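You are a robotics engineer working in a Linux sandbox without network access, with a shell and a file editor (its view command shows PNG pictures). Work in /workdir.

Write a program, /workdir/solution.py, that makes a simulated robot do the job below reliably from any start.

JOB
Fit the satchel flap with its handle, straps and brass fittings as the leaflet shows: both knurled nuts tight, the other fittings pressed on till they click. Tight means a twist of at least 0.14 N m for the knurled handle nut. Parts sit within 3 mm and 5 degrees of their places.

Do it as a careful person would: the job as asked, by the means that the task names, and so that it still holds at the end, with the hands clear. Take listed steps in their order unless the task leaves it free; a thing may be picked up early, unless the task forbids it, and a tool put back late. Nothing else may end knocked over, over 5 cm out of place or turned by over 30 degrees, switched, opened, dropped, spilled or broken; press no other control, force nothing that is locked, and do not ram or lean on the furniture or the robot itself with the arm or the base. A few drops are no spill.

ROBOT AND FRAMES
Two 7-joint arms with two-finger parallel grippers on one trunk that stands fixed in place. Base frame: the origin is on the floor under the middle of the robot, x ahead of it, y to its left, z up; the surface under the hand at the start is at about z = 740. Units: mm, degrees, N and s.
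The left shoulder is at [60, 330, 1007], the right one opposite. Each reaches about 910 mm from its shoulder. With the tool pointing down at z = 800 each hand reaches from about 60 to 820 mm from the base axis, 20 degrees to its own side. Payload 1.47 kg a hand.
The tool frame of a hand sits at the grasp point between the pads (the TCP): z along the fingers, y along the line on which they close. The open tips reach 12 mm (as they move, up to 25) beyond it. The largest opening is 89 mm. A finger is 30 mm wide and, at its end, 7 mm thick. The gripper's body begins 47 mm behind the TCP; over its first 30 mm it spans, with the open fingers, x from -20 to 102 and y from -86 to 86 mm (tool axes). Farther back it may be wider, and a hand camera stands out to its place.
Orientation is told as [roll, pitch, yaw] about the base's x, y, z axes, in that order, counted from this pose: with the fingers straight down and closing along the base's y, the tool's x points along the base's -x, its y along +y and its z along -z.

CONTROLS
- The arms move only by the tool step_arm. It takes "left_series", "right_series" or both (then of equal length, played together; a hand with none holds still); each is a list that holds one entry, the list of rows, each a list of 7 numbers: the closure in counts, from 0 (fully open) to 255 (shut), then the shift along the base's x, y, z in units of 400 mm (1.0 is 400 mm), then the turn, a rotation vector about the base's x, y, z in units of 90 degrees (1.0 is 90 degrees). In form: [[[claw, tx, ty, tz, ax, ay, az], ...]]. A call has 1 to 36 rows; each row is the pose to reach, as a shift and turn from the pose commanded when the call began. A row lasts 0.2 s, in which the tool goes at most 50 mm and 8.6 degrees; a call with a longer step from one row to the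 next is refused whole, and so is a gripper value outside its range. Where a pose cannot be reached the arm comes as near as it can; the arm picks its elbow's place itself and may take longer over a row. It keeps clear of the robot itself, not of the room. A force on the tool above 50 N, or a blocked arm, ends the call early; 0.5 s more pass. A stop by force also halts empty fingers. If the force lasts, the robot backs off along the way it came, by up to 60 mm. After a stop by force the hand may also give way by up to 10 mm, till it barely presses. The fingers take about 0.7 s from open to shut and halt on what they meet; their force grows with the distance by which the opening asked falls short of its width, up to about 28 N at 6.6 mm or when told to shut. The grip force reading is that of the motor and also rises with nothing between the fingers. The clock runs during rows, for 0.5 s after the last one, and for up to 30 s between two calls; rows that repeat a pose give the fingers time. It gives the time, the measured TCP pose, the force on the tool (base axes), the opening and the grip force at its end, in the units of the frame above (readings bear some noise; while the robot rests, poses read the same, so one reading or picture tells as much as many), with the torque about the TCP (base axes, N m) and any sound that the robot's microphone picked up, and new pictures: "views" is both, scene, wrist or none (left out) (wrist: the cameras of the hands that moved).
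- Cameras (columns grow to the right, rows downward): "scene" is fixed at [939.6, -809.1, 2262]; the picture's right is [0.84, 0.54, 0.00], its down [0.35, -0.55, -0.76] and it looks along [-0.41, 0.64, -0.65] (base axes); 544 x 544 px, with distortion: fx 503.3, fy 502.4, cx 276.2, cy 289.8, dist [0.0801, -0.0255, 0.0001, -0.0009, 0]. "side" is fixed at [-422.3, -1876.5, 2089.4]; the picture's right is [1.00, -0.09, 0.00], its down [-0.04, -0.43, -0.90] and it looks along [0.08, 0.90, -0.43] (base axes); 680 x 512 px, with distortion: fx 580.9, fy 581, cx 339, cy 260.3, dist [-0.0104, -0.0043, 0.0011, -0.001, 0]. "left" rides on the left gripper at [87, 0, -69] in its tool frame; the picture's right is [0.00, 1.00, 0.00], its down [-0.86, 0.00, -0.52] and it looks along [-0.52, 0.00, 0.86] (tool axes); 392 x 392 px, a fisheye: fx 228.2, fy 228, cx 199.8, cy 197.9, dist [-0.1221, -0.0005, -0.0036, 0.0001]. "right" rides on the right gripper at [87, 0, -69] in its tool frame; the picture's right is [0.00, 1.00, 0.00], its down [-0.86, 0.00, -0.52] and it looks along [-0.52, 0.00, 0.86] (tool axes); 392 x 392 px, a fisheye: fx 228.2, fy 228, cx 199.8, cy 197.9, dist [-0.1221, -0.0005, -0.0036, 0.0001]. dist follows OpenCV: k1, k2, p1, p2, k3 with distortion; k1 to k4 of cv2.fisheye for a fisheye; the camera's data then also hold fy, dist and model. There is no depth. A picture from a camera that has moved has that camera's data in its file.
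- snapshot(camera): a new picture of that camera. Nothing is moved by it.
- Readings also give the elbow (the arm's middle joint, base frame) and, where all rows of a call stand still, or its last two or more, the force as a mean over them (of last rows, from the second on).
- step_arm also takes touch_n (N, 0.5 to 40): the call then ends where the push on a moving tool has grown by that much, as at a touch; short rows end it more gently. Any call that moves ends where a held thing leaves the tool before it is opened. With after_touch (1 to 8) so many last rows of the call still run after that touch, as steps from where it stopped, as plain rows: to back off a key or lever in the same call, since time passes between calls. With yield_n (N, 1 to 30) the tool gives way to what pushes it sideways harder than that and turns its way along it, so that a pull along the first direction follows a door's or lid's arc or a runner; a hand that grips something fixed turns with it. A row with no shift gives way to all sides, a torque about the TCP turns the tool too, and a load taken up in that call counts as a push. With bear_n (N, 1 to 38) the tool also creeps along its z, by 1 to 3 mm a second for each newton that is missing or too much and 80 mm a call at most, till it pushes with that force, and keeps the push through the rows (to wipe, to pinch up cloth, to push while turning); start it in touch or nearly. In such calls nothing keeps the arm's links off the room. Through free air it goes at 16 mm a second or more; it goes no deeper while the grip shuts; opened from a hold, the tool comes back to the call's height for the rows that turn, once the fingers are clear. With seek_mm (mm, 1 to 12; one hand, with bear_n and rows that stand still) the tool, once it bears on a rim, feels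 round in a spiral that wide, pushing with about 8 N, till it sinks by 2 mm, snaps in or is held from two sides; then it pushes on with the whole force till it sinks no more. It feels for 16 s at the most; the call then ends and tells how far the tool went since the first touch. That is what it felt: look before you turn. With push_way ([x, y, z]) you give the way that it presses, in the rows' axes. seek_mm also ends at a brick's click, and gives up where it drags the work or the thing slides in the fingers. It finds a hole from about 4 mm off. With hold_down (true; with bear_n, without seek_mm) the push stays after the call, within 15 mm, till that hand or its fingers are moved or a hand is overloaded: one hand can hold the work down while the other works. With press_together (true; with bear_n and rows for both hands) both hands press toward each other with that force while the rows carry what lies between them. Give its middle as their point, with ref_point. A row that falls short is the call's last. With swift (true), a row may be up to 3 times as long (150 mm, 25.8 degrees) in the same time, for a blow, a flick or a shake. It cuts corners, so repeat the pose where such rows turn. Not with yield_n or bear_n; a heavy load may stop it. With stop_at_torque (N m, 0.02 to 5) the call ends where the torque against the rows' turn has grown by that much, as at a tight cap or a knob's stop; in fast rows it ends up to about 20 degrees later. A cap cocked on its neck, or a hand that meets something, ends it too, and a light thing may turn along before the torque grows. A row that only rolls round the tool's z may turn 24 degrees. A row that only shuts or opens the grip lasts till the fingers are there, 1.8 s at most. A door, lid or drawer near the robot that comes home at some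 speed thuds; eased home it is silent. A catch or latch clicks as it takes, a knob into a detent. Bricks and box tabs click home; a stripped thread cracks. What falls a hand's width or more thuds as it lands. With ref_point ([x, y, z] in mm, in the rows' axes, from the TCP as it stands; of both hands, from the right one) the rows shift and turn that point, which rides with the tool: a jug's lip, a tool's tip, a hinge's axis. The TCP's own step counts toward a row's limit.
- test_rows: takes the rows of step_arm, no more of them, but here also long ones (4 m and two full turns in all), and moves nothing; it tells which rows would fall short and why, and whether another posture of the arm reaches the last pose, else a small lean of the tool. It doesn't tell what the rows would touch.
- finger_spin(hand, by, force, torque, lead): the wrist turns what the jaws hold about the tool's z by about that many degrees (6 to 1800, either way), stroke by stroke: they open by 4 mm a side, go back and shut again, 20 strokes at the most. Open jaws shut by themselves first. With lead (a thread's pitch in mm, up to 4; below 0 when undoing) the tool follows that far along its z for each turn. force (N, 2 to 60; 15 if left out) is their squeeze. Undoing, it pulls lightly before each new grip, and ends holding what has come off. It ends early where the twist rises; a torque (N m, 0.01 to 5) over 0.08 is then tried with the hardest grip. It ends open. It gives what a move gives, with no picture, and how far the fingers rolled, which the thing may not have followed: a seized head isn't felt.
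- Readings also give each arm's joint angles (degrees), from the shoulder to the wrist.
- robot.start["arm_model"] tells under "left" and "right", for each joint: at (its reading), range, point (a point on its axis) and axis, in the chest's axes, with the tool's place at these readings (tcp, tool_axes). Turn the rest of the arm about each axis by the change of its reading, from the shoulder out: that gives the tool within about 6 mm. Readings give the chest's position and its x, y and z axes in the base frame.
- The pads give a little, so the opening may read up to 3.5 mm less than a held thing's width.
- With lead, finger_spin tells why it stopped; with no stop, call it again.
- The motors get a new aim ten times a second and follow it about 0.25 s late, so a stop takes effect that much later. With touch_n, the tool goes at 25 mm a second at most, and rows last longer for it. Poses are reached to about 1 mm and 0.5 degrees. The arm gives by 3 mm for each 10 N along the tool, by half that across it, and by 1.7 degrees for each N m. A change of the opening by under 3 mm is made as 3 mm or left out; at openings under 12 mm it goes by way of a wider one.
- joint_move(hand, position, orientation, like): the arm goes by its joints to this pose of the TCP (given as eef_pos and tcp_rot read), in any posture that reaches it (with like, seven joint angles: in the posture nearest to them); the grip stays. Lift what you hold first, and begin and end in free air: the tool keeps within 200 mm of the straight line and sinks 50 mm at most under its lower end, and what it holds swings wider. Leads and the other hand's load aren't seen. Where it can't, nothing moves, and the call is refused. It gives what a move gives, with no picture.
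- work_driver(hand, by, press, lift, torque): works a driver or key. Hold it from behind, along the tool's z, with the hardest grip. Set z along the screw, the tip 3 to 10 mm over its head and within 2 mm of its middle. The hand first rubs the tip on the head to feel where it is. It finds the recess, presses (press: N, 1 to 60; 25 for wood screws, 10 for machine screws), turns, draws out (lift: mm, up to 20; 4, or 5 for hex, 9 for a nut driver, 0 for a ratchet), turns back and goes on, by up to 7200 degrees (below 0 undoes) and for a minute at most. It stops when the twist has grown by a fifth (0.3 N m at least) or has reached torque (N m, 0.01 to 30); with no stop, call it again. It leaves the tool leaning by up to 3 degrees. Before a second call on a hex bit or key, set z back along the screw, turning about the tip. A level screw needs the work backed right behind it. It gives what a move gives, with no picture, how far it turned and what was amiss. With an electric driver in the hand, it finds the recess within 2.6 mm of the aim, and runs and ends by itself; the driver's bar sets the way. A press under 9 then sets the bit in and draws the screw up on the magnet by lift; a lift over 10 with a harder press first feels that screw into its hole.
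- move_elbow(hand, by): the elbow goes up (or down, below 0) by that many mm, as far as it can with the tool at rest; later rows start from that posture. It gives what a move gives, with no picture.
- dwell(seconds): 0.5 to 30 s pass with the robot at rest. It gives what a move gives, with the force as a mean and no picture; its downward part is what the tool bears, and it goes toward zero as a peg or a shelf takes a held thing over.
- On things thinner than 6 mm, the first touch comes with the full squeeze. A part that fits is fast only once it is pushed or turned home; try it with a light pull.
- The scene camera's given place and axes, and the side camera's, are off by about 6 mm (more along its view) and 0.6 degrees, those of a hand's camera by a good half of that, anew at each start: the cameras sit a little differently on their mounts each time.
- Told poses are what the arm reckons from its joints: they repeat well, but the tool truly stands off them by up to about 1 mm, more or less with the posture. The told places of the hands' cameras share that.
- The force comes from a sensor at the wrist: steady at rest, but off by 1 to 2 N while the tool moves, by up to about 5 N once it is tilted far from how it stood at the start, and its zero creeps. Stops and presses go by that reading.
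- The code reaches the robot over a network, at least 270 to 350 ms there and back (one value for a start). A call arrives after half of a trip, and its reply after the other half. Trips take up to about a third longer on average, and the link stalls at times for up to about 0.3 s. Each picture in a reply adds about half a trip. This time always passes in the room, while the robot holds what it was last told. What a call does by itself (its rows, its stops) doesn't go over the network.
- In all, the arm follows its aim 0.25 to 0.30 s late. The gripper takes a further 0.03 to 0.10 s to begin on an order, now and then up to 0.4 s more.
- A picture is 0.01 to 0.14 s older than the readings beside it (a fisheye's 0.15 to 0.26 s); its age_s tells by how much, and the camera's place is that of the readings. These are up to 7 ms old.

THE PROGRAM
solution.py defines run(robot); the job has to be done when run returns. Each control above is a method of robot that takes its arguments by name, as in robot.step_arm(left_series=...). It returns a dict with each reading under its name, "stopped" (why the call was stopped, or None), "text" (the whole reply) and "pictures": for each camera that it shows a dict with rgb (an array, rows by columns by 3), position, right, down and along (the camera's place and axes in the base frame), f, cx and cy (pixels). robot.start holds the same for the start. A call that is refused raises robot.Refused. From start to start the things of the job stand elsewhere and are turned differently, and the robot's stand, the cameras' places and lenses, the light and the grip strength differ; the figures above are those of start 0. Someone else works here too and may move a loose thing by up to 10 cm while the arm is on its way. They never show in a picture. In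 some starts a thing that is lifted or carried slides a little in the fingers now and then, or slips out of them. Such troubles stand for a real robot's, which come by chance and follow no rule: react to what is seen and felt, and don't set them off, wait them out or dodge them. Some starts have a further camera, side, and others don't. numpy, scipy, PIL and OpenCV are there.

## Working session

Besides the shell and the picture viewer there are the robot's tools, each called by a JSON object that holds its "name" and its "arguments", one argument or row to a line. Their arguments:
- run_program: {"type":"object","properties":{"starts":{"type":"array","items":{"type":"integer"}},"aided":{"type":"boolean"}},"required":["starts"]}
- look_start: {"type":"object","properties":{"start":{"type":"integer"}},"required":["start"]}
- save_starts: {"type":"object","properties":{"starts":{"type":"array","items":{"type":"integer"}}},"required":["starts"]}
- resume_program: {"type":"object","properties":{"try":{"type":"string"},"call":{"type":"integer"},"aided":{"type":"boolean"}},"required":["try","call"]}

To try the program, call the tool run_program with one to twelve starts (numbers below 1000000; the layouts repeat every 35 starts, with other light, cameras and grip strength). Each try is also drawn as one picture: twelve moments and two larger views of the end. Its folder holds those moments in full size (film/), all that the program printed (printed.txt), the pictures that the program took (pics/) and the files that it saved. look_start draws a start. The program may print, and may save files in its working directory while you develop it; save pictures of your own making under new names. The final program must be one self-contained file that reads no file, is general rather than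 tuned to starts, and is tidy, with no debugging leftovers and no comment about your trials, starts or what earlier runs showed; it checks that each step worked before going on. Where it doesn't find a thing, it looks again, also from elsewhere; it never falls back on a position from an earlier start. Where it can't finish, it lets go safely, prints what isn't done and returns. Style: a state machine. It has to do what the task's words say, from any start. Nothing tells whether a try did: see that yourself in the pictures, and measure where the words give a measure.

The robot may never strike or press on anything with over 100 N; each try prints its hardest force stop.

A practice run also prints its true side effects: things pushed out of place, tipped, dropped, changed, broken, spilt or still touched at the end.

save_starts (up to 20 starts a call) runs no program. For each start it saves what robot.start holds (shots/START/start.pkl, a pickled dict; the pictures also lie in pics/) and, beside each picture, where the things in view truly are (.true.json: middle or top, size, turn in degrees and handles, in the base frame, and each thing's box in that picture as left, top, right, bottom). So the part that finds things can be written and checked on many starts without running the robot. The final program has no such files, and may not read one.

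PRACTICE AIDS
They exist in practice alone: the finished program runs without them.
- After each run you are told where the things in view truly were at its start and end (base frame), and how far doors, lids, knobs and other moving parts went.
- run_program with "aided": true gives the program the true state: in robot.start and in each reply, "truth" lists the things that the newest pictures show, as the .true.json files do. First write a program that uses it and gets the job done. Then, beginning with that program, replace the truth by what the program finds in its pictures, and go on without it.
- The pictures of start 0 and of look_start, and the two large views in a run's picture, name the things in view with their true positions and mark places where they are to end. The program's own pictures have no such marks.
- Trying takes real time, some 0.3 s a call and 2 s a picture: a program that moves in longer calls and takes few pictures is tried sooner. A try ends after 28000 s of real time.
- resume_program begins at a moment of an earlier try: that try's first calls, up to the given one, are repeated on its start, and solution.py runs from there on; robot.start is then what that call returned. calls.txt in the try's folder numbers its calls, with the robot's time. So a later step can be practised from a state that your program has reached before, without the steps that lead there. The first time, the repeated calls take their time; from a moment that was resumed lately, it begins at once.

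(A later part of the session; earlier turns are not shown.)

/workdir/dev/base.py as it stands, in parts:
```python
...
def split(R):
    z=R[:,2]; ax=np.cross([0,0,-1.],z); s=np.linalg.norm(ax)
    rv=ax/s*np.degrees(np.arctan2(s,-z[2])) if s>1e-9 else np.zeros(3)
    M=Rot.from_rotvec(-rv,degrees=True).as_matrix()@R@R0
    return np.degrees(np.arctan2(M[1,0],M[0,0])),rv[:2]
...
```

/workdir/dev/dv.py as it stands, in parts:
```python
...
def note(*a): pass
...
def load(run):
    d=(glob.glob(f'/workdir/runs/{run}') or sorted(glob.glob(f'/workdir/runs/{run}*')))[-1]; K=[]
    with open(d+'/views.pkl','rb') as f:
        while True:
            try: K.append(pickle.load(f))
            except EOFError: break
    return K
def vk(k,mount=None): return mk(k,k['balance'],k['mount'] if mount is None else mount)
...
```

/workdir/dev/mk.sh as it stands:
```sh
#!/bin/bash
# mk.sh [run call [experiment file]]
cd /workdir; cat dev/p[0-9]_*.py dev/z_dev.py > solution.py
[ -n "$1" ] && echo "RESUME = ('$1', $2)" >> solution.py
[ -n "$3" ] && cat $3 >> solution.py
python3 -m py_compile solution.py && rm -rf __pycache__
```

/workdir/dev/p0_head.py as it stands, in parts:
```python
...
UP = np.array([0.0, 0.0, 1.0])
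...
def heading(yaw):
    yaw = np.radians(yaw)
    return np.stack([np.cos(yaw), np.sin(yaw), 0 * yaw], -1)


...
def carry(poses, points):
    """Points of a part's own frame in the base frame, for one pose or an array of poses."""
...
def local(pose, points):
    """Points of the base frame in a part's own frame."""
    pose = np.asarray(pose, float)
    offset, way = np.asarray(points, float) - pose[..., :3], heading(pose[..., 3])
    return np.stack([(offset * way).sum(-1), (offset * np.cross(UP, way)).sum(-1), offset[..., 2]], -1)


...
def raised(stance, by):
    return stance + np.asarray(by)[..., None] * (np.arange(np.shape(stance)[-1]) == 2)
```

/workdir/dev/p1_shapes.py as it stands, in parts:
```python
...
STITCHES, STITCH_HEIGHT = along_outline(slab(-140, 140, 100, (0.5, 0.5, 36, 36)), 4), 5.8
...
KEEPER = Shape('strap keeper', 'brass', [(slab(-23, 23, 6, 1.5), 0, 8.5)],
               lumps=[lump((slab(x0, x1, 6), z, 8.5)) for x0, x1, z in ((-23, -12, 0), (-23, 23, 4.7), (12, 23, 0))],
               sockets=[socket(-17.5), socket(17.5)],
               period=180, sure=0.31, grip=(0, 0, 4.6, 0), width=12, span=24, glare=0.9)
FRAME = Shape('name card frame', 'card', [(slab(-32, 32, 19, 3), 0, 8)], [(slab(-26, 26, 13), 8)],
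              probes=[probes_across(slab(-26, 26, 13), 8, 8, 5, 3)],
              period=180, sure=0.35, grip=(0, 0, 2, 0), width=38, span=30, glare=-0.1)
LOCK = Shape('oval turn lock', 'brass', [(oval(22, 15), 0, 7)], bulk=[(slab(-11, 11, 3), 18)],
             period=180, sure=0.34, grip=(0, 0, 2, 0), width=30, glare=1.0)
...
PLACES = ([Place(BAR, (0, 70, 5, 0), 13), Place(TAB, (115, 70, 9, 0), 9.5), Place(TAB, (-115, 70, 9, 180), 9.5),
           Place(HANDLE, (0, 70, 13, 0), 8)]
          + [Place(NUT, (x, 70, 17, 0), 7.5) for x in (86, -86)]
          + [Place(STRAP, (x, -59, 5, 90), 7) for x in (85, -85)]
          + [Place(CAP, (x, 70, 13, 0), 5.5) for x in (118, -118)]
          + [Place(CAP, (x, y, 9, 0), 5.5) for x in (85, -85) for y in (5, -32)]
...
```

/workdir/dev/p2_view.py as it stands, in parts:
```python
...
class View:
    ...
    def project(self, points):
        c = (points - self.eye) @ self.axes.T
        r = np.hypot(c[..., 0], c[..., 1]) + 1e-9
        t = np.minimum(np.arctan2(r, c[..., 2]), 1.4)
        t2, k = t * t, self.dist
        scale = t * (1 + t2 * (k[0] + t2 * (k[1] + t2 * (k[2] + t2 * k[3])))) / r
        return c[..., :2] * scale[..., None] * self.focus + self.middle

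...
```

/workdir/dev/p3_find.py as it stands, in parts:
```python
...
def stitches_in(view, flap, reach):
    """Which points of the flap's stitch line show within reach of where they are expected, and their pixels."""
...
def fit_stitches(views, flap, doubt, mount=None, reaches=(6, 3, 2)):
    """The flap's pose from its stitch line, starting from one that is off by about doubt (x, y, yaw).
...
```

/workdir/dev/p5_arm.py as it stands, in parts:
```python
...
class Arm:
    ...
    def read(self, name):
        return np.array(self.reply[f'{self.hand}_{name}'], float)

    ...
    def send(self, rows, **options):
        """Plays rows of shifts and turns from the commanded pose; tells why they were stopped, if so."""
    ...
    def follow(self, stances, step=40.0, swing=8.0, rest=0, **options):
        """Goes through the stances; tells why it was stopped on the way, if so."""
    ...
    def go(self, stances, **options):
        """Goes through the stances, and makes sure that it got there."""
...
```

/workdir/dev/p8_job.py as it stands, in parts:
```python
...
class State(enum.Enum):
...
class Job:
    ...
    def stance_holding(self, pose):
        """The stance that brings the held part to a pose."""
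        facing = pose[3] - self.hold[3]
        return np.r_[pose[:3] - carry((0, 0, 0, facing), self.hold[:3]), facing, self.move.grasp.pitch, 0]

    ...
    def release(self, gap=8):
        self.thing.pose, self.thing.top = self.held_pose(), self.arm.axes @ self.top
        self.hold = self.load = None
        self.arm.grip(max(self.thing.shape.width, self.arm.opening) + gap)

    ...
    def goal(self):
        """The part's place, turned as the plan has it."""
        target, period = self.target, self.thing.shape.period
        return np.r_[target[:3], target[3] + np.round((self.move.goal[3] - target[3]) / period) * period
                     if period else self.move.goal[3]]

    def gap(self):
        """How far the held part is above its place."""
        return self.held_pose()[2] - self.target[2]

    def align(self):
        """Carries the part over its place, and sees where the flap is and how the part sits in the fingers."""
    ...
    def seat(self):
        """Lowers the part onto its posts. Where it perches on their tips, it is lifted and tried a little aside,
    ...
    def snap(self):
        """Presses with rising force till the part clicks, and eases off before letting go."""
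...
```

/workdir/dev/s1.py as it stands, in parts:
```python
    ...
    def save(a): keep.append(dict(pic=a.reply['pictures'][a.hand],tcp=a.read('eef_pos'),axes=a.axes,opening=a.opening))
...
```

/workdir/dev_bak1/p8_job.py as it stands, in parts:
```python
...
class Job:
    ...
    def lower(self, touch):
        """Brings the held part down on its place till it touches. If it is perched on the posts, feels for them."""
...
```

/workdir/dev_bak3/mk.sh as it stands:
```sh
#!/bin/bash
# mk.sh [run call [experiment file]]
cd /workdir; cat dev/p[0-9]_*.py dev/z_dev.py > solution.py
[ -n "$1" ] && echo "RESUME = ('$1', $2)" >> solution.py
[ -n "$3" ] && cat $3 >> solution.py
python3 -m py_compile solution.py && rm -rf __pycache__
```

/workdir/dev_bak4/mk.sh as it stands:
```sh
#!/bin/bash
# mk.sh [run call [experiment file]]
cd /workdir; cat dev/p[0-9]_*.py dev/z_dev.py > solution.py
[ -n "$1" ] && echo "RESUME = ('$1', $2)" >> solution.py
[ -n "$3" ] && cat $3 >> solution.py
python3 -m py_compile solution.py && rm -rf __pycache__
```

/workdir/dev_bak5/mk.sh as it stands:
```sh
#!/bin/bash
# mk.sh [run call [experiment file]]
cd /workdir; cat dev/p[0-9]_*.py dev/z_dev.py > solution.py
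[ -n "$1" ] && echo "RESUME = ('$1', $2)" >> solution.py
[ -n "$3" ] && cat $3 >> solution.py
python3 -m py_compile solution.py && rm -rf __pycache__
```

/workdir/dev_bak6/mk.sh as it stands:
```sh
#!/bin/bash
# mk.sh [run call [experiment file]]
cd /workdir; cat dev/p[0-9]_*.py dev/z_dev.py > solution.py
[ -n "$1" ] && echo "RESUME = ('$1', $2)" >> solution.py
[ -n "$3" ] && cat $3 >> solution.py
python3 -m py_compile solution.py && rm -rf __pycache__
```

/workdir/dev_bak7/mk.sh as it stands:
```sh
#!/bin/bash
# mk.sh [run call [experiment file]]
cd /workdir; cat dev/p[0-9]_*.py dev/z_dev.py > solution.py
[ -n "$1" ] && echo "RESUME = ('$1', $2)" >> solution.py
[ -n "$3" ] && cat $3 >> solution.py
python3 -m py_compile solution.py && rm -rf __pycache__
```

```bash
cd /workdir; python3 - <<'E'
import glob,re
for f in sorted(glob.glob('runs/04[4-9]_*/log.txt')+glob.glob('runs/05*/log.txt')):
    L=open(f).read().split('\n')
    for i,l in enumerate(L):
        if l.startswith('SEAT') and 'frame' in l:
            out=[]
            j=i+1
            while L[j].startswith(('lower','seek','   !')):
                if L[j].startswith('lower'):
                    n=re.findall(r'-?\d+\.\d*',L[j]); n=[float(x) for x in n]
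                    out.append(f'({n[-2]:.1f},{n[-1]:.1f};{n[2]:.1f})')
                else: out.append(L[j][:40])
                j+=1
            print(f[5:-8],L[i-2].split('[')[1][:28],len(out),' '.join(out[-12:]))
E
```

```text
044_start36 639.1 293.1 740.  269.1] 52 1 (0.7,0.4;1.4)
044_start38 654.9 248.1 740.  266.7] 54 1 (0.7,1.2;1.2)
044_start40 545.  282.9 740.  272.3] 54 3 (-0.7,0.3;4.2)    ! 470 ['heard: snap', 'stopped in row seek [ 0.1 -0.7 -0.1 -0.   0.1  0.1] [-0
044_start41 581.5 267.1 740.  268.1] 57 3 (0.5,-0.3;3.3)    ! 464 ['heard: snap', 'stopped in row seek [-0.4  0.8  0.  -0.2 -0.   0.1] [-0
044_start46 678.  355.  740.  269.5] 55 1 (-0.1,0.2;0.9)
044_start49 661.3 241.9 740.  273. ] 51 3 (0.4,-0.3;3.1)    ! 482 ['heard: snap', 'stopped in row seek [ 0.3  0.6  0.  -0.1 -0.   0.1] [0.
044_start53 657.8 230.7 740.  269.1] 57 1 (0.1,1.5;1.2)
046_start42 583.  285.2 740.   90.4] 45 1 (0.1,0.3;1.4)
046_start43 654.  231.4 740.  266.2] 55 2 (0.4,0.1;3.2) (0.1,0.1;1.5)
046_start45 578.6 219.6 740.  268.4] 56 2    ! 418 ['heard: snap'] (-0.4,-0.4;0.7)
046_start47 550.2 196.9 740.  257.8] 60 1 (-0.3,0.3;1.0)
046_start48 644.  275.9 740.  281.5] 52 1 (0.1,0.1;1.4)
046_start50 645.2 235.7 740.  267.1] 52 1 (-0.3,0.2;1.2)
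046_start51 675.2 288.6 740.  261.8] 54 1 (0.0,-0.3;2.0)
046_start52 648.1 205.8 740.  269.1] 58 1 (-0.1,0.3;1.5)
047_start35 676.2 328.6 740.  264.9] 53 1 (-0.0,-1.0;1.2)
047_start37 569.8 201.  740.  276.3] 56 3 (0.5,0.5;4.2) (-1.1,0.1;5.4) (0.6,0.4;1.9)
047_start39 620.8 267.9 740.  265.3] 49 13 (-0.4,-0.1;4.6) (-1.6,0.7;2.6) (1.0,-0.2;4.8) (-1.4,-0.4;4.7) (0.1,-0.3;4.6) (-0.5,-0.4;4.7) (-0.0,0.9;4.6) (-0.7,-0.9;4.5) (0.9,0.9;4.7) (0.1,-1.1;4.6)    ! 622 ['heard: snap', 'stopped in row seek [0.6 1.8 0.2 0.1 0.1 0. ] [0.2 0.4 
047_start44 418.1 228.5 740.  273.2] 69 1 (-0.6,0.3;1.3)
047_start54 601.2 272.7 740.  260.2] 60 2 (-0.5,0.1;2.6) (-0.3,-0.4;0.8)
047_start71 649.  293.  740.  268.3] 53 1 (0.1,0.1;1.4)
047_start76 589.6 267.1 740.  268.4] 58 1 (-0.3,0.4;1.4)
048_start73 665.4 234.8 740.  264. ] 58 13 (-0.8,-0.7;6.1) (-0.3,1.4;5.9) (1.3,-0.5;3.1) (-0.7,-1.5;4.2) (-0.1,-0.8;4.7) (-0.4,0.9;5.7) (1.0,0.6;5.9) (-0.8,-0.8;4.8) (-0.4,0.8;5.7) (-0.4,-0.8;4.3)    ! 805 ['heard: snap', 'stopped in row seek [-1.8  1.1  1.4  0.2  0.2  0.5] [-1
048_start77 589.9 275.7 740.   89.9] 67 5 (-0.2,-0.2;2.7) (0.6,0.4;4.1) (-0.5,0.2;2.7) (1.1,-0.1;4.5) (-0.3,-0.3;1.0)
048_start80 581.5 222.3 740.  267.5] 55 2 (-0.0,0.2;2.6) (0.1,0.1;1.0)
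048_start82 548.5 195.7 740.  258.6] 55 1 (0.1,-0.0;1.4)
048_start84 664.6 241.1 740.  270.6] 64 1 (0.2,0.4;1.3)
052_start106 648.9 293.6 740.  266.5] 54 1 (-0.5,0.3;1.5)
052_start111 591.5 271.  740.  268.5] 73 1 (-0.0,0.4;1.5)
052_start70 681.7 315.8 740.  264.9] 58 12 (-0.1,-0.5;4.4) (0.4,0.5;4.5) (-0.8,-0.1;4.5) (0.8,-0.1;4.7) (-0.7,0.7;4.5) (0.5,-1.6;4.6) (0.5,-0.5;4.4) (0.3,1.1;4.5) (-0.7,0.1;4.5) (-0.4,-1.9;4.4) (1.5,0.7;4.7) seek [-4.2  2.2  4.7  0.1  0.   0.1] [ 1
052_start70 683.3 315.8 740.  264.8] 63 12 (0.1,0.2;4.5) (-0.2,-1.0;4.1) (0.6,-0.3;4.2) (0.1,-0.6;4.3) (-1.4,-0.0;4.5) (-0.2,0.7;4.5) (0.7,0.2;4.5) (-0.3,-0.4;4.5) (0.6,1.0;4.5) (0.6,-1.0;4.5) (1.7,-0.7;4.3) seek [-1.8 -0.4  5.   0.3 -0.1  0.1] [ 1
052_start70 685.1 330.9 740.  264.9] 65 3 (-0.9,-0.2;2.9) (0.7,-0.4;4.8) (-0.7,-0.1;1.3)
052_start72 572.1 201.9 740.  276.5] 55 1 (0.3,0.3;1.2)
052_start74 620.9 267.5 740.  268.4] 54 2 (0.4,0.2;3.0) (-0.0,0.4;1.3)
052_start79 414.  228.8 740.  275.8] 61 1 (0.1,0.0;1.3)
052_start81 680.3 348.2 740.  265.8] 55 1 (-1.2,-0.2;0.9)
052_start83 641.5 275.4 740.  282.1] 52 1 (-0.0,0.3;1.4)
```

```bash
cd /workdir; cat > dev/x_spiral.py <<'E'

def experiment(j):
    rng = np.random.default_rng(1)
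    for shape in (FRAME, LOCK, KEEPER):
        j.todo = [p for p in PLACES if p.shape is shape][:1]
        state = State.CHOOSE
        while state is not State.SEAT:
            try: state = getattr(j, state.name.lower())()
            except Trouble as t:
                j.setbacks += 1; state = State.RECOVER
        arm = j.arm
        for trial in range(12 if shape is FRAME else 4):
            force = (2, 3, 4.5)[trial % 3]
            f0 = j.bench.flap.copy()
            stance = j.stance_holding(j.goal())
            off = 1.4 * heading(rng.uniform(0, 360))
            aim = stance + np.r_[off - shape.glare * heading(stance[3]), rng.uniform(-.5, .5), 0, 0]
            arm.go(raised(aim, j.gap()))
            arm.follow([raised(aim, j.gap() - 1), raised(aim, -1.5)], step=2.5, touch_n=3)
            gaps = [j.gap()]; where = [local(stance[:4], arm.stance[:3])[:2].round(1)]
            centre = arm.aim.copy(); c0 = arm.clicks; F = []
            for lo, hi in ((0, 1.6), (1.6, 2.4), (2.4, 3.0)):
                if gaps[-1] < 2.5: break
                r = np.sqrt(np.linspace(lo ** 2, hi ** 2, 35))[1:]
                pts = centre + r[:, None] * heading(360 * r / 0.5) - arm.aim
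                pts[:, 2] = 0
                rows = np.hstack([pts, np.zeros((len(pts), 3))])
                arm.send(np.vstack([rows, rows[-1:], rows[-1:]]), bear_n=force, push_way=[0, 0, -1])
                gaps.append(j.gap()); where.append(local(stance[:4], arm.stance[:3])[:2].round(1)); F.append(arm.read('ft_force'))
            if arm.clicks > c0:
                note('TRIAL', shape.name, force, 'CLICK', np.round(gaps, 1)); break
            arm.follow(raised(arm.stance, 15), step=5)
            try: j.align()
            except Trouble as t: note('TRIAL trouble', t); break
            note('TRIAL', shape.name, force, np.round(gaps, 1), *where, 'F', *F, 'flap', (j.bench.flap - f0).round(1))
        j.bench.loose.remove(j.thing); j.bench.fitted.append(j.todo[0])
        try:
            if arm.clicks == c0: j.seat()
            j.snap()
        except Trouble: 
            if j.hold is not None: j.release()
        arm.follow(raised(arm.stance, 25), step=8)
E
dev/mk.sh none 0 dev/x_spiral.py
```

```text
(no output)
```

{"name": "run_program", "arguments": {
  "starts": [70,39],
  "aided": true
}}

```text
start 70: the program ran to its end; ended at 765 s after 231 calls; force stops 0; side effects: none; picture: runs/053_start70/film.png
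truly, at the start (base frame, mm): satchel flap middle [705.0, 327.0, 753.0], turned -92.0 degrees; handle bar middle [668.0, 582.0, 756.0], turned -27.0 degrees; pointed strap middle [696.0, 635.0, 756.0], turned -117.0 degrees; pointed strap middle [724.0, 688.0, 756.0], turned -117.0 degrees; ring tab middle [772.0, 74.0, 758.0], turned 15.0 degrees; ring tab middle [787.0, 16.0, 758.0], turned 15.0 degrees; rolled handle middle [469.0, 365.0, 765.0], turned 77.0 degrees; knurled handle nut middle [681.0, 18.0, 748.0], turned -6.0 degrees; strap keeper middle [522.0, 156.0, 744.0], turned -16.0 degrees; knurled handle nut middle [576.0, 113.0, 748.0], turned -29.0 degrees; strap keeper middle [552.0, -18.0, 744.0], turned 101.0 degrees; rivet cap middle [592.0, -144.0, 745.0], turned -18.0 degrees; rivet cap middle [514.0, 235.0, 745.0], turned -162.0 degrees; rivet cap middle [558.0, -171.0, 745.0], turned 103.0 degrees; rivet cap middle [720.0, -36.0, 745.0], turned 104.0 degrees; rivet cap middle [500.0, 90.0, 745.0], turned 18.0 degrees
truly, at the end (base frame, mm): satchel flap middle [704.0, 328.0, 753.0], turned -93.0 degrees; handle bar middle [668.0, 582.0, 756.0], turned -27.0 degrees; pointed strap middle [696.0, 635.0, 756.0], turned -117.0 degrees; pointed strap middle [724.0, 688.0, 756.0], turned -117.0 degrees; ring tab middle [772.0, 74.0, 758.0], turned 15.0 degrees; ring tab middle [787.0, 16.0, 758.0], turned 15.0 degrees; rolled handle middle [469.0, 365.0, 765.0], turned 77.0 degrees; knurled handle nut middle [681.0, 18.0, 748.0], turned -6.0 degrees; strap keeper middle [628.0, 247.0, 750.0], turned -93.0 degrees; knurled handle nut middle [576.0, 113.0, 748.0], turned -29.0 degrees; strap keeper middle [552.0, -18.0, 744.0], turned 101.0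 degrees; rivet cap middle [592.0, -144.0, 745.0], turned -18.0 degrees; rivet cap middle [514.0, 235.0, 745.0], turned -162.0 degrees; rivet cap middle [558.0, -171.0, 745.0], turned 103.0 degrees; rivet cap middle [720.0, -36.0, 745.0], turned 104.0 degrees; rivet cap middle [500.0, 90.0, 745.0], turned 18.0 degrees

start 39: the program ran to its end; ended at 709 s after 246 calls; force stops 0; side effects: none; picture: runs/053_start39/film.png
truly, at the start (base frame, mm): satchel flap middle [620.0, 268.0, 753.0], turned -91.0 degrees; handle bar middle [622.0, 531.0, 756.0], turned -6.0 degrees; pointed strap middle [629.0, 591.0, 756.0], turned -96.0 degrees; pointed strap middle [635.0, 650.0, 756.0], turned -96.0 degrees; ring tab middle [639.0, 43.0, 758.0], turned 11.0 degrees; ring tab middle [650.0, -15.0, 758.0], turned 11.0 degrees; rolled handle middle [439.0, 311.0, 765.0], turned 94.0 degrees; knurled handle nut middle [488.0, -199.0, 748.0], turned 150.0 degrees; strap keeper middle [540.0, -1.0, 744.0], turned 89.0 degrees; knurled handle nut middle [414.0, -72.0, 748.0], turned -35.0 degrees; strap keeper middle [663.0, -144.0, 744.0], turned 165.0 degrees; rivet cap middle [430.0, 63.0, 745.0], turned 84.0 degrees; rivet cap middle [480.0, -39.0, 745.0], turned 94.0 degrees; rivet cap middle [522.0, 54.0, 745.0], turned 21.0 degrees; rivet cap middle [373.0, 380.0, 745.0], turned 98.0 degrees; rivet cap middle [381.0, 160.0, 745.0], turned 177.0 degrees
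truly, at the end (base frame, mm): satchel flap middle [609.0, 269.0, 753.0], turned -92.0 degrees; handle bar middle [622.0, 531.0, 756.0], turned -6.0 degrees; pointed strap middle [629.0, 591.0, 756.0], turned -96.0 degrees; pointed strap middle [635.0, 650.0, 756.0], turned -96.0 degrees; ring tab middle [639.0, 43.0, 758.0], turned 11.0 degrees; ring tab middle [650.0, -15.0, 758.0], turned 11.0 degrees; rolled handle middle [439.0, 311.0, 765.0], turned 94.0 degrees; knurled handle nut middle [488.0, -199.0, 748.0], turned 150.0 degrees; strap keeper middle [535.0, 186.0, 750.0], turned 89.0 degrees; knurled handle nut middle [414.0, -72.0, 748.0], turned -35.0 degrees; strap keeper middle [663.0, -144.0, 744.0], turned 165.0 degrees; rivet cap middle [430.0, 63.0, 745.0], turned 84.0 degrees; rivet cap middle [522.0, 54.0, 745.0], turned 21.0 degrees; rivet cap middle [381.0, 160.0, 745.0], turned 177.0 degrees; oval turn lock middle [537.0, 271.0, 755.0], turned -91.0 degrees; name card frame middle [595.0, 252.0, 752.0], turned -93.0 degrees
```

```bash
cd /workdir; grep -h "TRIAL" runs/053_start70/log.txt runs/053_start39/log.txt | cut -c1-230
```

```text
TRIAL name card frame 2 [3.5 0.9] [-0.4  1.3] [-0.   0.7] F [-1.4 -2.1  2. ] flap [-1.2 -6.2  0.   0.3]
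TRIAL name card frame 3 [4.2 4.3 4.2 1. ] [ 1.6 -0.6] [ 3.5 -1.1] [-1.9 -1.6] [ 0.1 -3.1] F [ 1.4 -0.7  3.1] [ 0.4 -0.9  1.2] [-1.5 -1.8  2.7] flap [2.6 6.8 0.  0.3]
TRIAL name card frame 4.5 [4. 4. 4. 4.] [ 2.2 -0.2] [ 2.2 -0.7] [ 2.  -0.1] [ 1.5 -3. ] F [ 1.6 -1.9  4.7] [-0.8  0.4  4.6] [ 1.5 -0.3  1.5] flap [0.6 9.5 0.  0. ]
TRIAL name card frame 2 [4.2 4.1 3.9 4. ] [-0.7 -0.7] [ 0.8 -1.9] [-3.6 -1.2] [-1.  -3.1] F [ 0.8 -1.5  2.8] [ 0.2 -0.6  2. ] [ 1.1 -2.1  2.4] flap [ 0.1  0.   0.  -0. ]
TRIAL name card frame 3 [4.3 4.1 4.1 4.1] [-0.6  1. ] [0.9 0.6] [-2.7  0.9] [-0.6 -1.8] F [ 0.9 -1.6  2.8] [-0.1 -1.1  2.8] [ 1.  -1.3  1.4] flap [-0.   0.4  0.   0. ]
TRIAL name card frame 4.5 [4.1 4.  3.9 3.9] [-1.4 -0.1] [-0.7 -0.5] [-2.8 -0.5] [-2.3 -3.3] F [ 0.4 -1.2  5.3] [-0.2 -0.2  4.1] [ 0.6 -1.3  2.8] flap [-0.2 -0.   0.  -0. ]
TRIAL name card frame 2 [4.2 4.1 4.  4. ] [ 1.4 -0.4] [ 3.3 -0.2] [-1.3 -1.5] [ 1.5 -2.8] F [ 1.3 -1.1  1.2] [ 1.6 -0.9  2.1] [ 1.3 -0.6  0.9] flap [0.1 0.  0.  0. ]
TRIAL name card frame 3 [4.1 4.2 4.  4.1] [ 1.1 -0.2] [ 2.6 -0.2] [-1.2 -0.7] [ 1.4 -3.6] F [ 1.5 -0.7  3.3] [ 0.2 -0.6  2.8] [ 0.6 -1.3  2.3] flap [ 0.3  7.   0.  -0. ]
TRIAL name card frame 4.5 [4.1 3.9 4.1 4.2] [ 1.3 -0.8] [ 2.5 -1.5] [-1.  -1.2] [-0.1 -4. ] F [ 1.3 -1.4  4.3] [0.2 0.3 4.1] [ 0.6 -2.1  4.5] flap [0.  0.8 0.  0. ]
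TRIAL name card frame 2 [4.1 4.2 4.  3.9] [ 2.1 -0.9] [ 3.8 -1.1] [-1.1 -1.6] [ 1.9 -4. ] F [ 1.2 -0.7  1.2] [ 1.  -0.6  2.5] [ 1.  -0.7  0.6] flap [ 0.2  0.2  0.  -0.1]
TRIAL name card frame 3 [4.2 4.  3.9 4.1] [-1.4 -0.3] [ 0.3 -1.1] [-4.2 -0. ] [-1.5 -3.9] F [ 1.9 -1.4  3. ] [-0.2 -1.   3.5] [ 1.2 -1.8  3.1] flap [-0.   0.   0.   0.1]
TRIAL name card frame 4.5 [4.1 4.  4.2 4.1] [0.6 1.6] [1.1 1.1] [-0.2  1.5] [-0.5 -2.3] F [ 1.4 -2.2  4.2] [ 0.4 -0.5  3.1] [ 0.6 -1.3  2.2] flap [-0.  0.  0. -0.]
TRIAL oval turn lock 2 [3.8 1.3] [-1.2 -0.9] [-0.1 -2.2] F [ 1.6 -2.3  2.5] flap [ 1.2  1.8  0.  -0.3]
TRIAL oval turn lock 3 [4.4 1.2] [-1.1  1.2] [-0.9  0.7] F [ 1.8 -3.2  1.5] flap [-1.9  2.2  0.  -0.4]
TRIAL oval turn lock 4.5 [4.2 1.1] [-0.6 -1.2] [-0.4 -1.8] F [-1.3 -2.7  5. ] flap [ 1.1  2.2  0.  -0.4]
TRIAL oval turn lock 2 [1.2] [-1.4  0.7] F flap [-0.8  0.2  0.  -0.1]
TRIAL strap keeper 2 [4.3 1.1] [ 0.1 -0.8] [-0.7 -0.6] F [ 1.4 -0.8  0.6] flap [-0.4 -0.7  0.   0. ]
TRIAL strap keeper 3 [3. 1.] [-0.4 -1.4] [-0.7 -0.8] F [ 1.9 -2.9  2.2] flap [-1.1  0.7  0.  -0.4]
TRIAL strap keeper 4.5 [4.2 4.2 1. ] [-1.4  1.8] [-2.5  2.1] [-0.1  2.3] F [ 1.9 -1.7  2.4] [0.6 0.3 4.8] flap [ 1.1 -0.4  0.   0.3]
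TRIAL strap keeper 2 [4.1 1.1] [-0.7 -1.2] [-0.9 -0.4] F [-0.3 -2.9  1.5] flap [-0.7 -0.1  0.  -0.3]
TRIAL name card frame 2 [4.8 4.8 5.  5. ] [ 0.2 -1.1] [-1.  -1.3] [ 2.5 -0.1] [-0.3  2. ] F [-0.3 -0.2  2.3] [0.1 0.  1.8] [-0.1 -0.3  0.3] flap [-0.1 10.6  0.   0.1]
TRIAL name card frame 3 [1.8] [-0.9  0.8] F flap [  0.5 -15.2   0.    0.1]
TRIAL name card frame 4.5 [5.1 4.8 4.8 5. ] [-1.1 -0. ] [-1.3  1. ] [-0.4  0.3] [-0.2  2.8] F [-0.3 -1.8  5. ] [-0.6  0.3  4.1] [-0.8 -1.1  4.3] flap [-0.6 15.4  0.   0. ]
TRIAL name card frame 2 [5.1 1.8] [1.7 1. ] [0.4 1.6] F [ 1.4 -2.1  2.6] flap [ -0.4 -11.    0.   -0.1]
TRIAL name card frame 3 [4.9 5.  5.  5.1] [ 0.7 -1. ] [-0.6 -0.5] [ 2.9 -0.9] [0.  1.7] F [ 1.  -1.2  2.7] [-0.8 -0.6  3. ] [ 0.5 -0.5  0.9] flap [ 0.2 11.2  0.  -0. ]
TRIAL name card frame 4.5 [5.2 5.1 1.8] [ 1.8 -0.2] [1.8 2. ] [ 0.1 -0.9] F [-0.9 -1.5  4.9] [-2.2  3.4  4.4] flap [ -2.5 -13.    0.    0. ]
TRIAL name card frame 2 [4.8 4.9 5.  5.1] [-0.8 -0.2] [-2.1 -0.3] [2.1 1. ] [-1.   2.6] F [-0.1 -0.4  2.1] [-0.1  0.1  2.4] [-0.2 -0.2  2.7] flap [ 0.1 11.2  0.   0.1]
TRIAL name card frame 3 [1.8] [-1.   0.1] F flap [ -0.6 -12.5   0.   -0.2]
TRIAL name card frame 4.5 [5.1 4.9 4.9 4.8] [-0.7  0.8] [-1.   2.5] [-0.   0.6] [0.1 3.3] F [-0.1 -1.1  3.5] [-0.4  1.   4.1] [-0.3 -1.1  4.2] flap [-0.1 13.2  0.  -0. ]
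TRIAL name card frame 2 [1.8] [-1.   0.8] F flap [ -0.2 -12.6   0.   -0.1]
TRIAL name card frame 3 [5.  5.1 5.  5. ] [1.9 0.5] [-0.2  0.9] [5.1 1.4] [2.  3.1] F [ 0.5 -1.5  2.8] [-0.6 -0.1  2.8] [-0.4 -1.2  2.7] flap [ 0.5 12.6  0.   0. ]
TRIAL name card frame 4.5 [4.5 1.6] [ 0.1 -1.4] [-0.6 -0.5] F [ 0.2 -0.6  4.1] flap [ -2.2 -13.7   0.    0.3]
TRIAL oval turn lock 2 [3.8 1.3] [-0.5  1.3] [-2.   2.3] F [ 0.4 -1.7  2.3] flap [ 1.7 -0.1  0.  -0.1]
TRIAL oval turn lock 3 [4.5 1.5] [-1.  -1.1] [-1.7 -0.6] F [ 0.4 -0.2  1.9] flap [-0.6  0.1  0.  -0. ]
TRIAL oval turn lock 4.5 [4.2 1.4] [-2.   0.3] [-2.5  1.2] F [ 0.  -2.   3.6] flap [ 0.6  1.7  0.  -0.2]
TRIAL oval turn lock 2 [4.2 2.9 1.3] [-1.1 -1. ] [-2.2 -0.7] [ 0.9 -1.5] F [ 0.9 -1.5 -0.1] [-2.1  1.9  2.5] flap [-1.6 -1.6  0.   0.2]
TRIAL strap keeper 2 [4.3 1.3] [-0.2 -0.9] [-0.2  0.1] F [ 0.7 -2.1  1.7] flap [-1.   0.7  0.  -0.2]
TRIAL strap keeper 3 [1.3] [-0.2 -0.2] F flap [-1.3 -0.3  0.  -0.3]
TRIAL strap keeper 4.5 [1.2] [-0.9  0.7] F flap [ 0.2  0.   0.  -0. ]
TRIAL strap keeper 2 [1.3] [-0.9 -0.5] F flap [-0.9  0.2  0.  -0.2]
```

```bash
cd /workdir; grep "  flap\|^ALIGN\|^VERIFY" runs/052_start70/log.txt | tail -32 | cut -c1-100; grep -B1 "  flap" runs/053_start39/log.txt | grep -v "^--" | head -30; cat dev/pv.py; cat dev/off.py
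```

```text
ALIGN call 535 t 1248 real 2513 rivet cap
  flap [682.3 327.3 740.  264.9] 75
VERIFY call 544 t 1269 real 2571 rivet cap
  flap [682.6 327.2 740.  264.9] 122
ALIGN call 553 t 1289 real 2600 rivet cap
  flap [682.4 327.3 740.  265. ] 83
VERIFY call 562 t 1310 real 2666 rivet cap
  flap [682.7 327.4 740.  265. ] 110
ALIGN call 587 t 1370 real 2762 rivet cap
  flap [682.5 327.  740.  264.9] 72
VERIFY call 596 t 1388 real 2806 rivet cap
  flap [682.7 327.1 740.  264.9] 113
ALIGN call 603 t 1403 real 2822 strap keeper
  flap [682.5 327.5 740.  265. ] 55
VERIFY call 613 t 1423 real 2875 strap keeper
  flap [682.9 327.2 740.  264.9] 103
ALIGN call 640 t 1507 real 2988 strap keeper
  flap [682.3 326.6 740.  264.9] 54
VERIFY call 649 t 1524 real 3031 strap keeper
  flap [682.3 326.9 740.  264.9] 113
ALIGN call 657 t 1544 real 3056 name card frame
  flap [681.7 315.8 740.  264.9] 58
ALIGN call 697 t 1638 real 3282 name card frame
  flap [683.3 315.8 740.  264.8] 63
ALIGN call 737 t 1728 real 3514 name card frame
  flap [685.1 330.9 740.  264.9] 65
VERIFY call 751 t 1757 real 3590 name card frame
  flap [683.9 331.6 740.  264.6] 127
ALIGN call 780 t 1825 real 3700 oval turn lock
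  flap [684.1 331.7 740.  264.6] 47
VERIFY call 792 t 1851 real 3740 oval turn lock
  flap [683.4 332.5 740.  264.4] 126
  view 17
  flap [618.  256.2 740.  268.9] 71
  view 18
  flap [617.9 266.8 740.  269. ] 81
  view 19
  flap [618.4 251.6 740.  269.1] 71
  view 20
  flap [617.8 267.  740.  269.1] 63
  view 21
  flap [617.4 256.  740.  269. ] 72
  view 22
  flap [617.6 267.2 740.  269. ] 97
  view 23
  flap [615.1 254.2 740.  269. ] 71
  view 24
  flap [615.2 265.5 740.  269.1] 69
  view 25
  flap [614.6 253.  740.  268.9] 71
  view 26
  flap [614.5 266.2 740.  268.9] 96
  view 27
  flap [614.3 253.6 740.  268.8] 71
  view 28
  flap [614.7 266.2 740.  268.8] 70
  view 29
  flap [612.5 252.5 740.  269.2] 71
  view 33
  flap [613.  266.5 740.  269. ] 77
  view 34
  flap [614.7 266.4 740.  268.9] 74
# pv.py run:index[:R[:zoom]] ... : views cropped round the thing, with its believed outline
exec(open('/workdir/dev/dv.py').read())
ALL={(s.name,s.tip):s for s in LARGEST_FIRST+TIPPED}; C={}; ims=[]
for a in sys.argv[1:]:
    a=a.split(':'); run=a[0]; K=C.setdefault(run,None) or load(run); C[run]=K
    for i in a[1].split(','):
        k=K[int(i)]; v=vk(k); R=int(a[2]) if len(a)>2 else 196; z=int(a[3]) if len(a)>3 else max(1,round(230/R))
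        n,p,tip=k['thing'] or (None,np.r_[k['flap'][:3],0],0); T=[t for t in k['truth'] or [] if t['name']==n]
        c=np.array(min(T,key=lambda t:apart(t['centre'],p))['centre'],float) if T else p[:3]
        u=np.clip(v.project(c).astype(int),R,392-R)
        ims.append(draw(v,[(ALL[n,tip],p)] if n and len(a)>4 else [],z,(u[0]-R,u[1]-R,u[0]+R,u[1]+R),1.3,False))
sheet(ims,1700)
exec(open('/workdir/dev/dv.py').read())
import io
SHAPES={(s.name,s.tip):s for s in LARGEST_FIRST+TIPPED+(FLAP,LEAFLET)}
src=open('/workdir/dev/z_dev.py').read(); exec(src[src.index('def restore'):src.index('def wrap_state')])
class SimArm(Arm):
    stance=None; opening=30.
    def __init__(s,hand): s.hand=hand
class Bag: pass
def job_at(run,call):
    j=object.__new__(Job); j.left,j.right=SimArm('left'),SimArm('right'); j.robot=Bag(); j.now=restore(j,run,call); return j
def chart_im(b,extra=None):
    h=np.maximum(b.heights(0),b.slopes); im=np.dstack([np.clip(h*6,0,255)]*3); im[...,2]+=90*b.mat*(h<=0); im[...,0]+=60*(b.inside<0)*(h<=0)
    if extra is not None: im[...,1]+=70*extra
    return np.ascontiguousarray(np.clip(im,0,255).astype(np.uint8))
```

```bash
cd /workdir; cat dev/dv.py; cat > /tmp/f1.py <<'E'
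exec(open('/workdir/dev/dv.py').read())
ims=[]
for run,i in (('052_start70',115),('052_start70',117),('053_start39',17),('053_start39',18)):
    k=load(run)[i]; v=vk(k); f=k['flap']
    near=fit_stitches([v],f,(2,2,.5)); far=fit_stitches([v],f,(8,8,2),reaches=(24,12,6,3,2))
    print(run,i,f.round(1),near[0].round(1),near[2],far[0].round(1),far[2])
    im=cv2.resize(v.raw,None,fx=2,fy=2,interpolation=cv2.INTER_CUBIC)
    for (p,_,n),c in ((near,(0,255,0)),(far,(0,0,255))):
        s,px=stitches_in(v,p,2)
        uv=v.project(carry(p,STITCHES[0]+STITCH_HEIGHT*UP))
        for u,ok in zip(uv,s): cv2.circle(im,tuple(int(x) for x in u*2+1),2 if ok else 1,c,-1 if ok else 1)
    ims.append(im)
from PIL import Image
Image.fromarray(np.vstack([np.hstack(ims[:2]),np.hstack(ims[2:])])).save('/tmp/a.png')
E
python3 /tmp/f1.py
```

```text
import sys; sys.path.insert(0,"/workdir/dev")
import glob,json,pickle,time
import numpy as np
from PIL import Image
np.set_printoptions(suppress=True,linewidth=170,precision=2)
exec(''.join(open(f).read() for f in sorted(glob.glob('/workdir/dev/p[0-9]_*.py'))))
def note(*a): pass
class FakeArm:
    def __init__(s,k,balance,mount):
        s.k=k; s.axes=k['axes']; s.opening=k['opening']; s.balance=balance; s.mount=np.array(mount,float)
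        x=s.axes[:,0]; s.stance=np.r_[k['tcp'],bearing(x),np.degrees(np.arcsin(x[2])),0]
    def read(s,n): return s.k['tcp']
def mk(k,balance,mount=np.zeros(6)): return View(k['pic'],FakeArm(k,balance,mount))
def survey(run):
    K=pickle.load(open(f'/workdir/runs/{run}/survey.pkl','rb')); b=white_balance(K[0]['pic']['rgb'])
    return [mk(k,b) for k in K[2:]]
def draw(v,items,zoom=4,box=None,gain=1.3,mask=True):
    im=np.clip(v.rgb*gain,0,255)
    if mask: im[v.clear==0]+=np.array([0,30,60])
    im=cv2.resize(np.clip(im,0,255).astype(np.uint8),None,fx=zoom,fy=zoom,interpolation=cv2.INTER_CUBIC)
    al=[]
    for sh,pose in items:
        P=sh.edges(local(pose,v.eye))[0] if sh.rims else sh.probes[:,:2].reshape(-1,3)
        uv=(v.project(carry(pose,P))+.5)*zoom-.5; al.append(uv)
        for u in uv: cv2.circle(im,(int(round(u[0]*8)),int(round(u[1]*8))),6,(0,255,255),-1,cv2.LINE_AA,3)
    if isinstance(box,str):
        al=np.vstack(al); a=np.clip(al.min(0)-8*zoom,0,None).astype(int); b=(al.max(0)+8*zoom).astype(int); im=im[a[1]:b[1],a[0]:b[0]]
    elif box is not None: im=im[box[1]*zoom:box[3]*zoom,box[0]*zoom:box[2]*zoom]
    return im
def sheet(ims,width=1900,out='/tmp/a.png'):
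    rows=[[]];w=0
    for i in ims:
        if i.size==0: continue
        if i.shape[1]>width: i=i[:,:width]
        if w+i.shape[1]>width: rows.append([]);w=0
        rows[-1].append(i);w+=i.shape[1]+3
    o=[]
    for r in rows:
        H=max(i.shape[0] for i in r); a=np.hstack([np.pad(i,((0,H-i.shape[0]+3),(0,3),(0,0))) for i in r]); o.append(a)
    W=max(a.shape[1] for a in o)
    Image.fromarray(np.vstack([np.pad(a,((0,0),(0,W-a.shape[1]),(0,0))) for a in o])).save(out)
def load(run):
    d=(glob.glob(f'/workdir/runs/{run}') or sorted(glob.glob(f'/workdir/runs/{run}*')))[-1]; K=[]
    with open(d+'/views.pkl','rb') as f:
        while True:
            try: K.append(pickle.load(f))
            except EOFError: break
    return K
def vk(k,mount=None): return mk(k,k['balance'],k['mount'] if mount is None else mount)
SH={s.name:s for s in LARGEST_FIRST}
052_start70 115 [682.3 326.9 740.  264.9] [681.7 315.8 740.  264.9] 58 [683.5 336.  740.  264.9] 58
052_start70 117 [681.7 315.8 740.  264.9] [683.3 315.8 740.  264.8] 63 [684.3 325.9 740.  264.9] 65
053_start39 17 [618.  267.3 740.  269. ] [618.  256.2 740.  268.9] 71 [618.  256.1 740.  268.9] 71
053_start39 18 [618.  256.2 740.  268.9] [617.8 259.2 740.  269.1] 68 [617.9 266.8 740.  269. ] 81
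```

View /tmp/a.png

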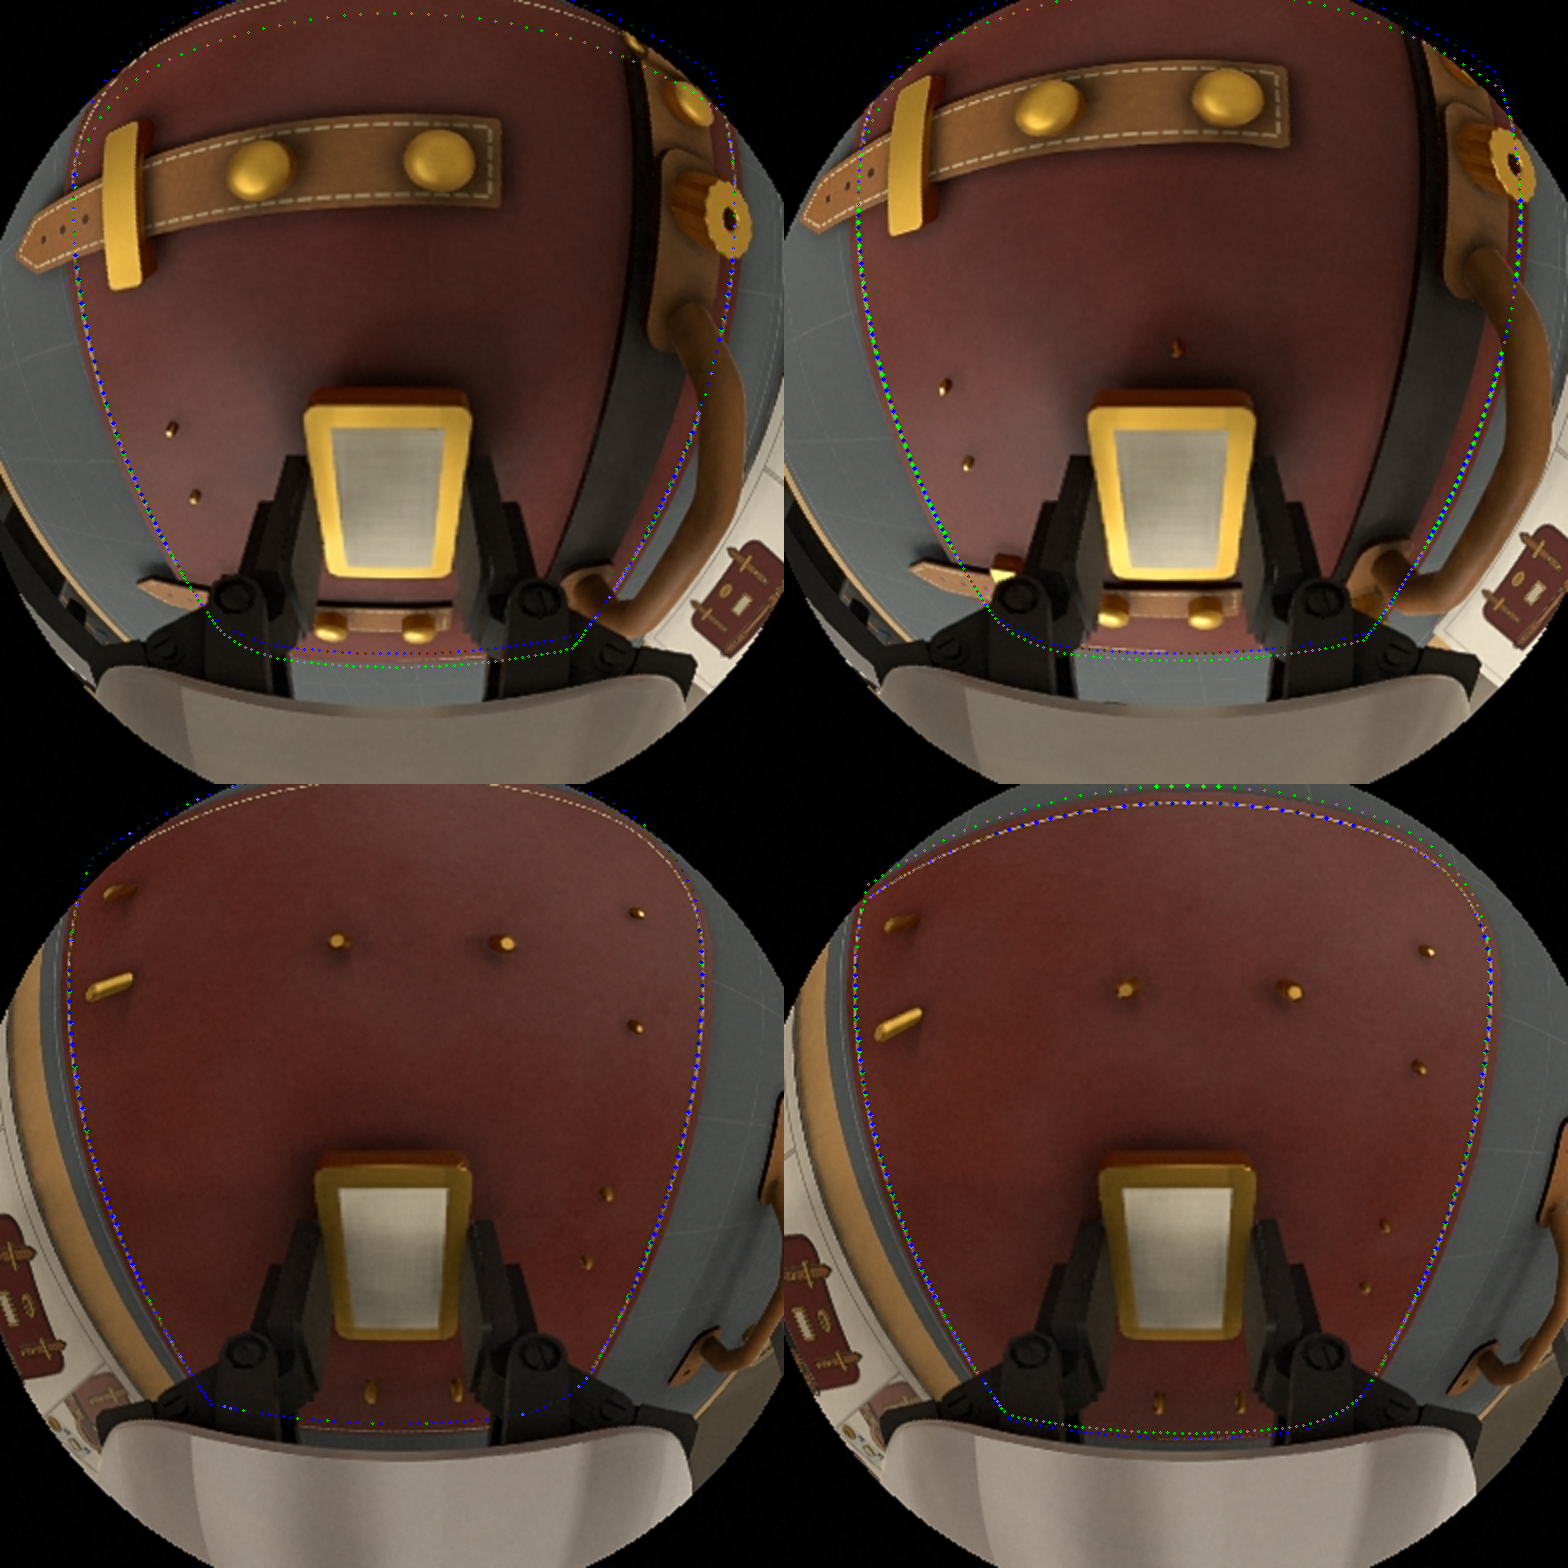

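```bash
cd /workdir; grep -n -B8 -A6 "pop" runs/035_start4/log.txt | cut -c1-200; grep -h -o "heard: [^']*" runs/0[3-5]*/log.txt | sort | uniq -c
```

```text
354-SEAT call 384 t 877 real 1088 strap keeper
355-lower [-0.2 -0.4  4.1  0.  -0.1 -0. ] [-0.5  0.2 -0.2]
356-seek [-5.6  5.8  0.9 -0.4  0.5  0.2] [-6.2 -6.8 11.9]
357-SNAP call 387 t 898 real 1139 strap keeper
358-  bear 7 [545.8 192.1 776.  -91.1   0.5   0.4] [-1.1 -4.8  6.8] 6
359-  bear 14 [545.9 192.3 775.8 -91.2   0.5   0.5] [-3.4 -4.8 14.5] 6
360-   ! 390 ['heard: snap']
361-  bear 21 [545.7 191.9 774.7 -91.2   0.3   0.5] [-2.7 -5.  16. ] 7
362:   ! 391 ['heard: pop']
363-  bear 1 [545.8 194.9 774.6 -91.    0.3  -0. ] [-1.1 -2.5  0.2] 7
364-press True -0.3
365-   ! 392 ['heard: snap']
366-VERIFY call 392 t 907 real 1164 strap keeper
367-  view 62 true [-0.6 -0.4] z 745.0 744.7 yaw 89.0 89.2 tilt 0
368-  flap [620.9 276.7 740.  268.1] 104
      2 heard: pop
    518 heard: snap
```

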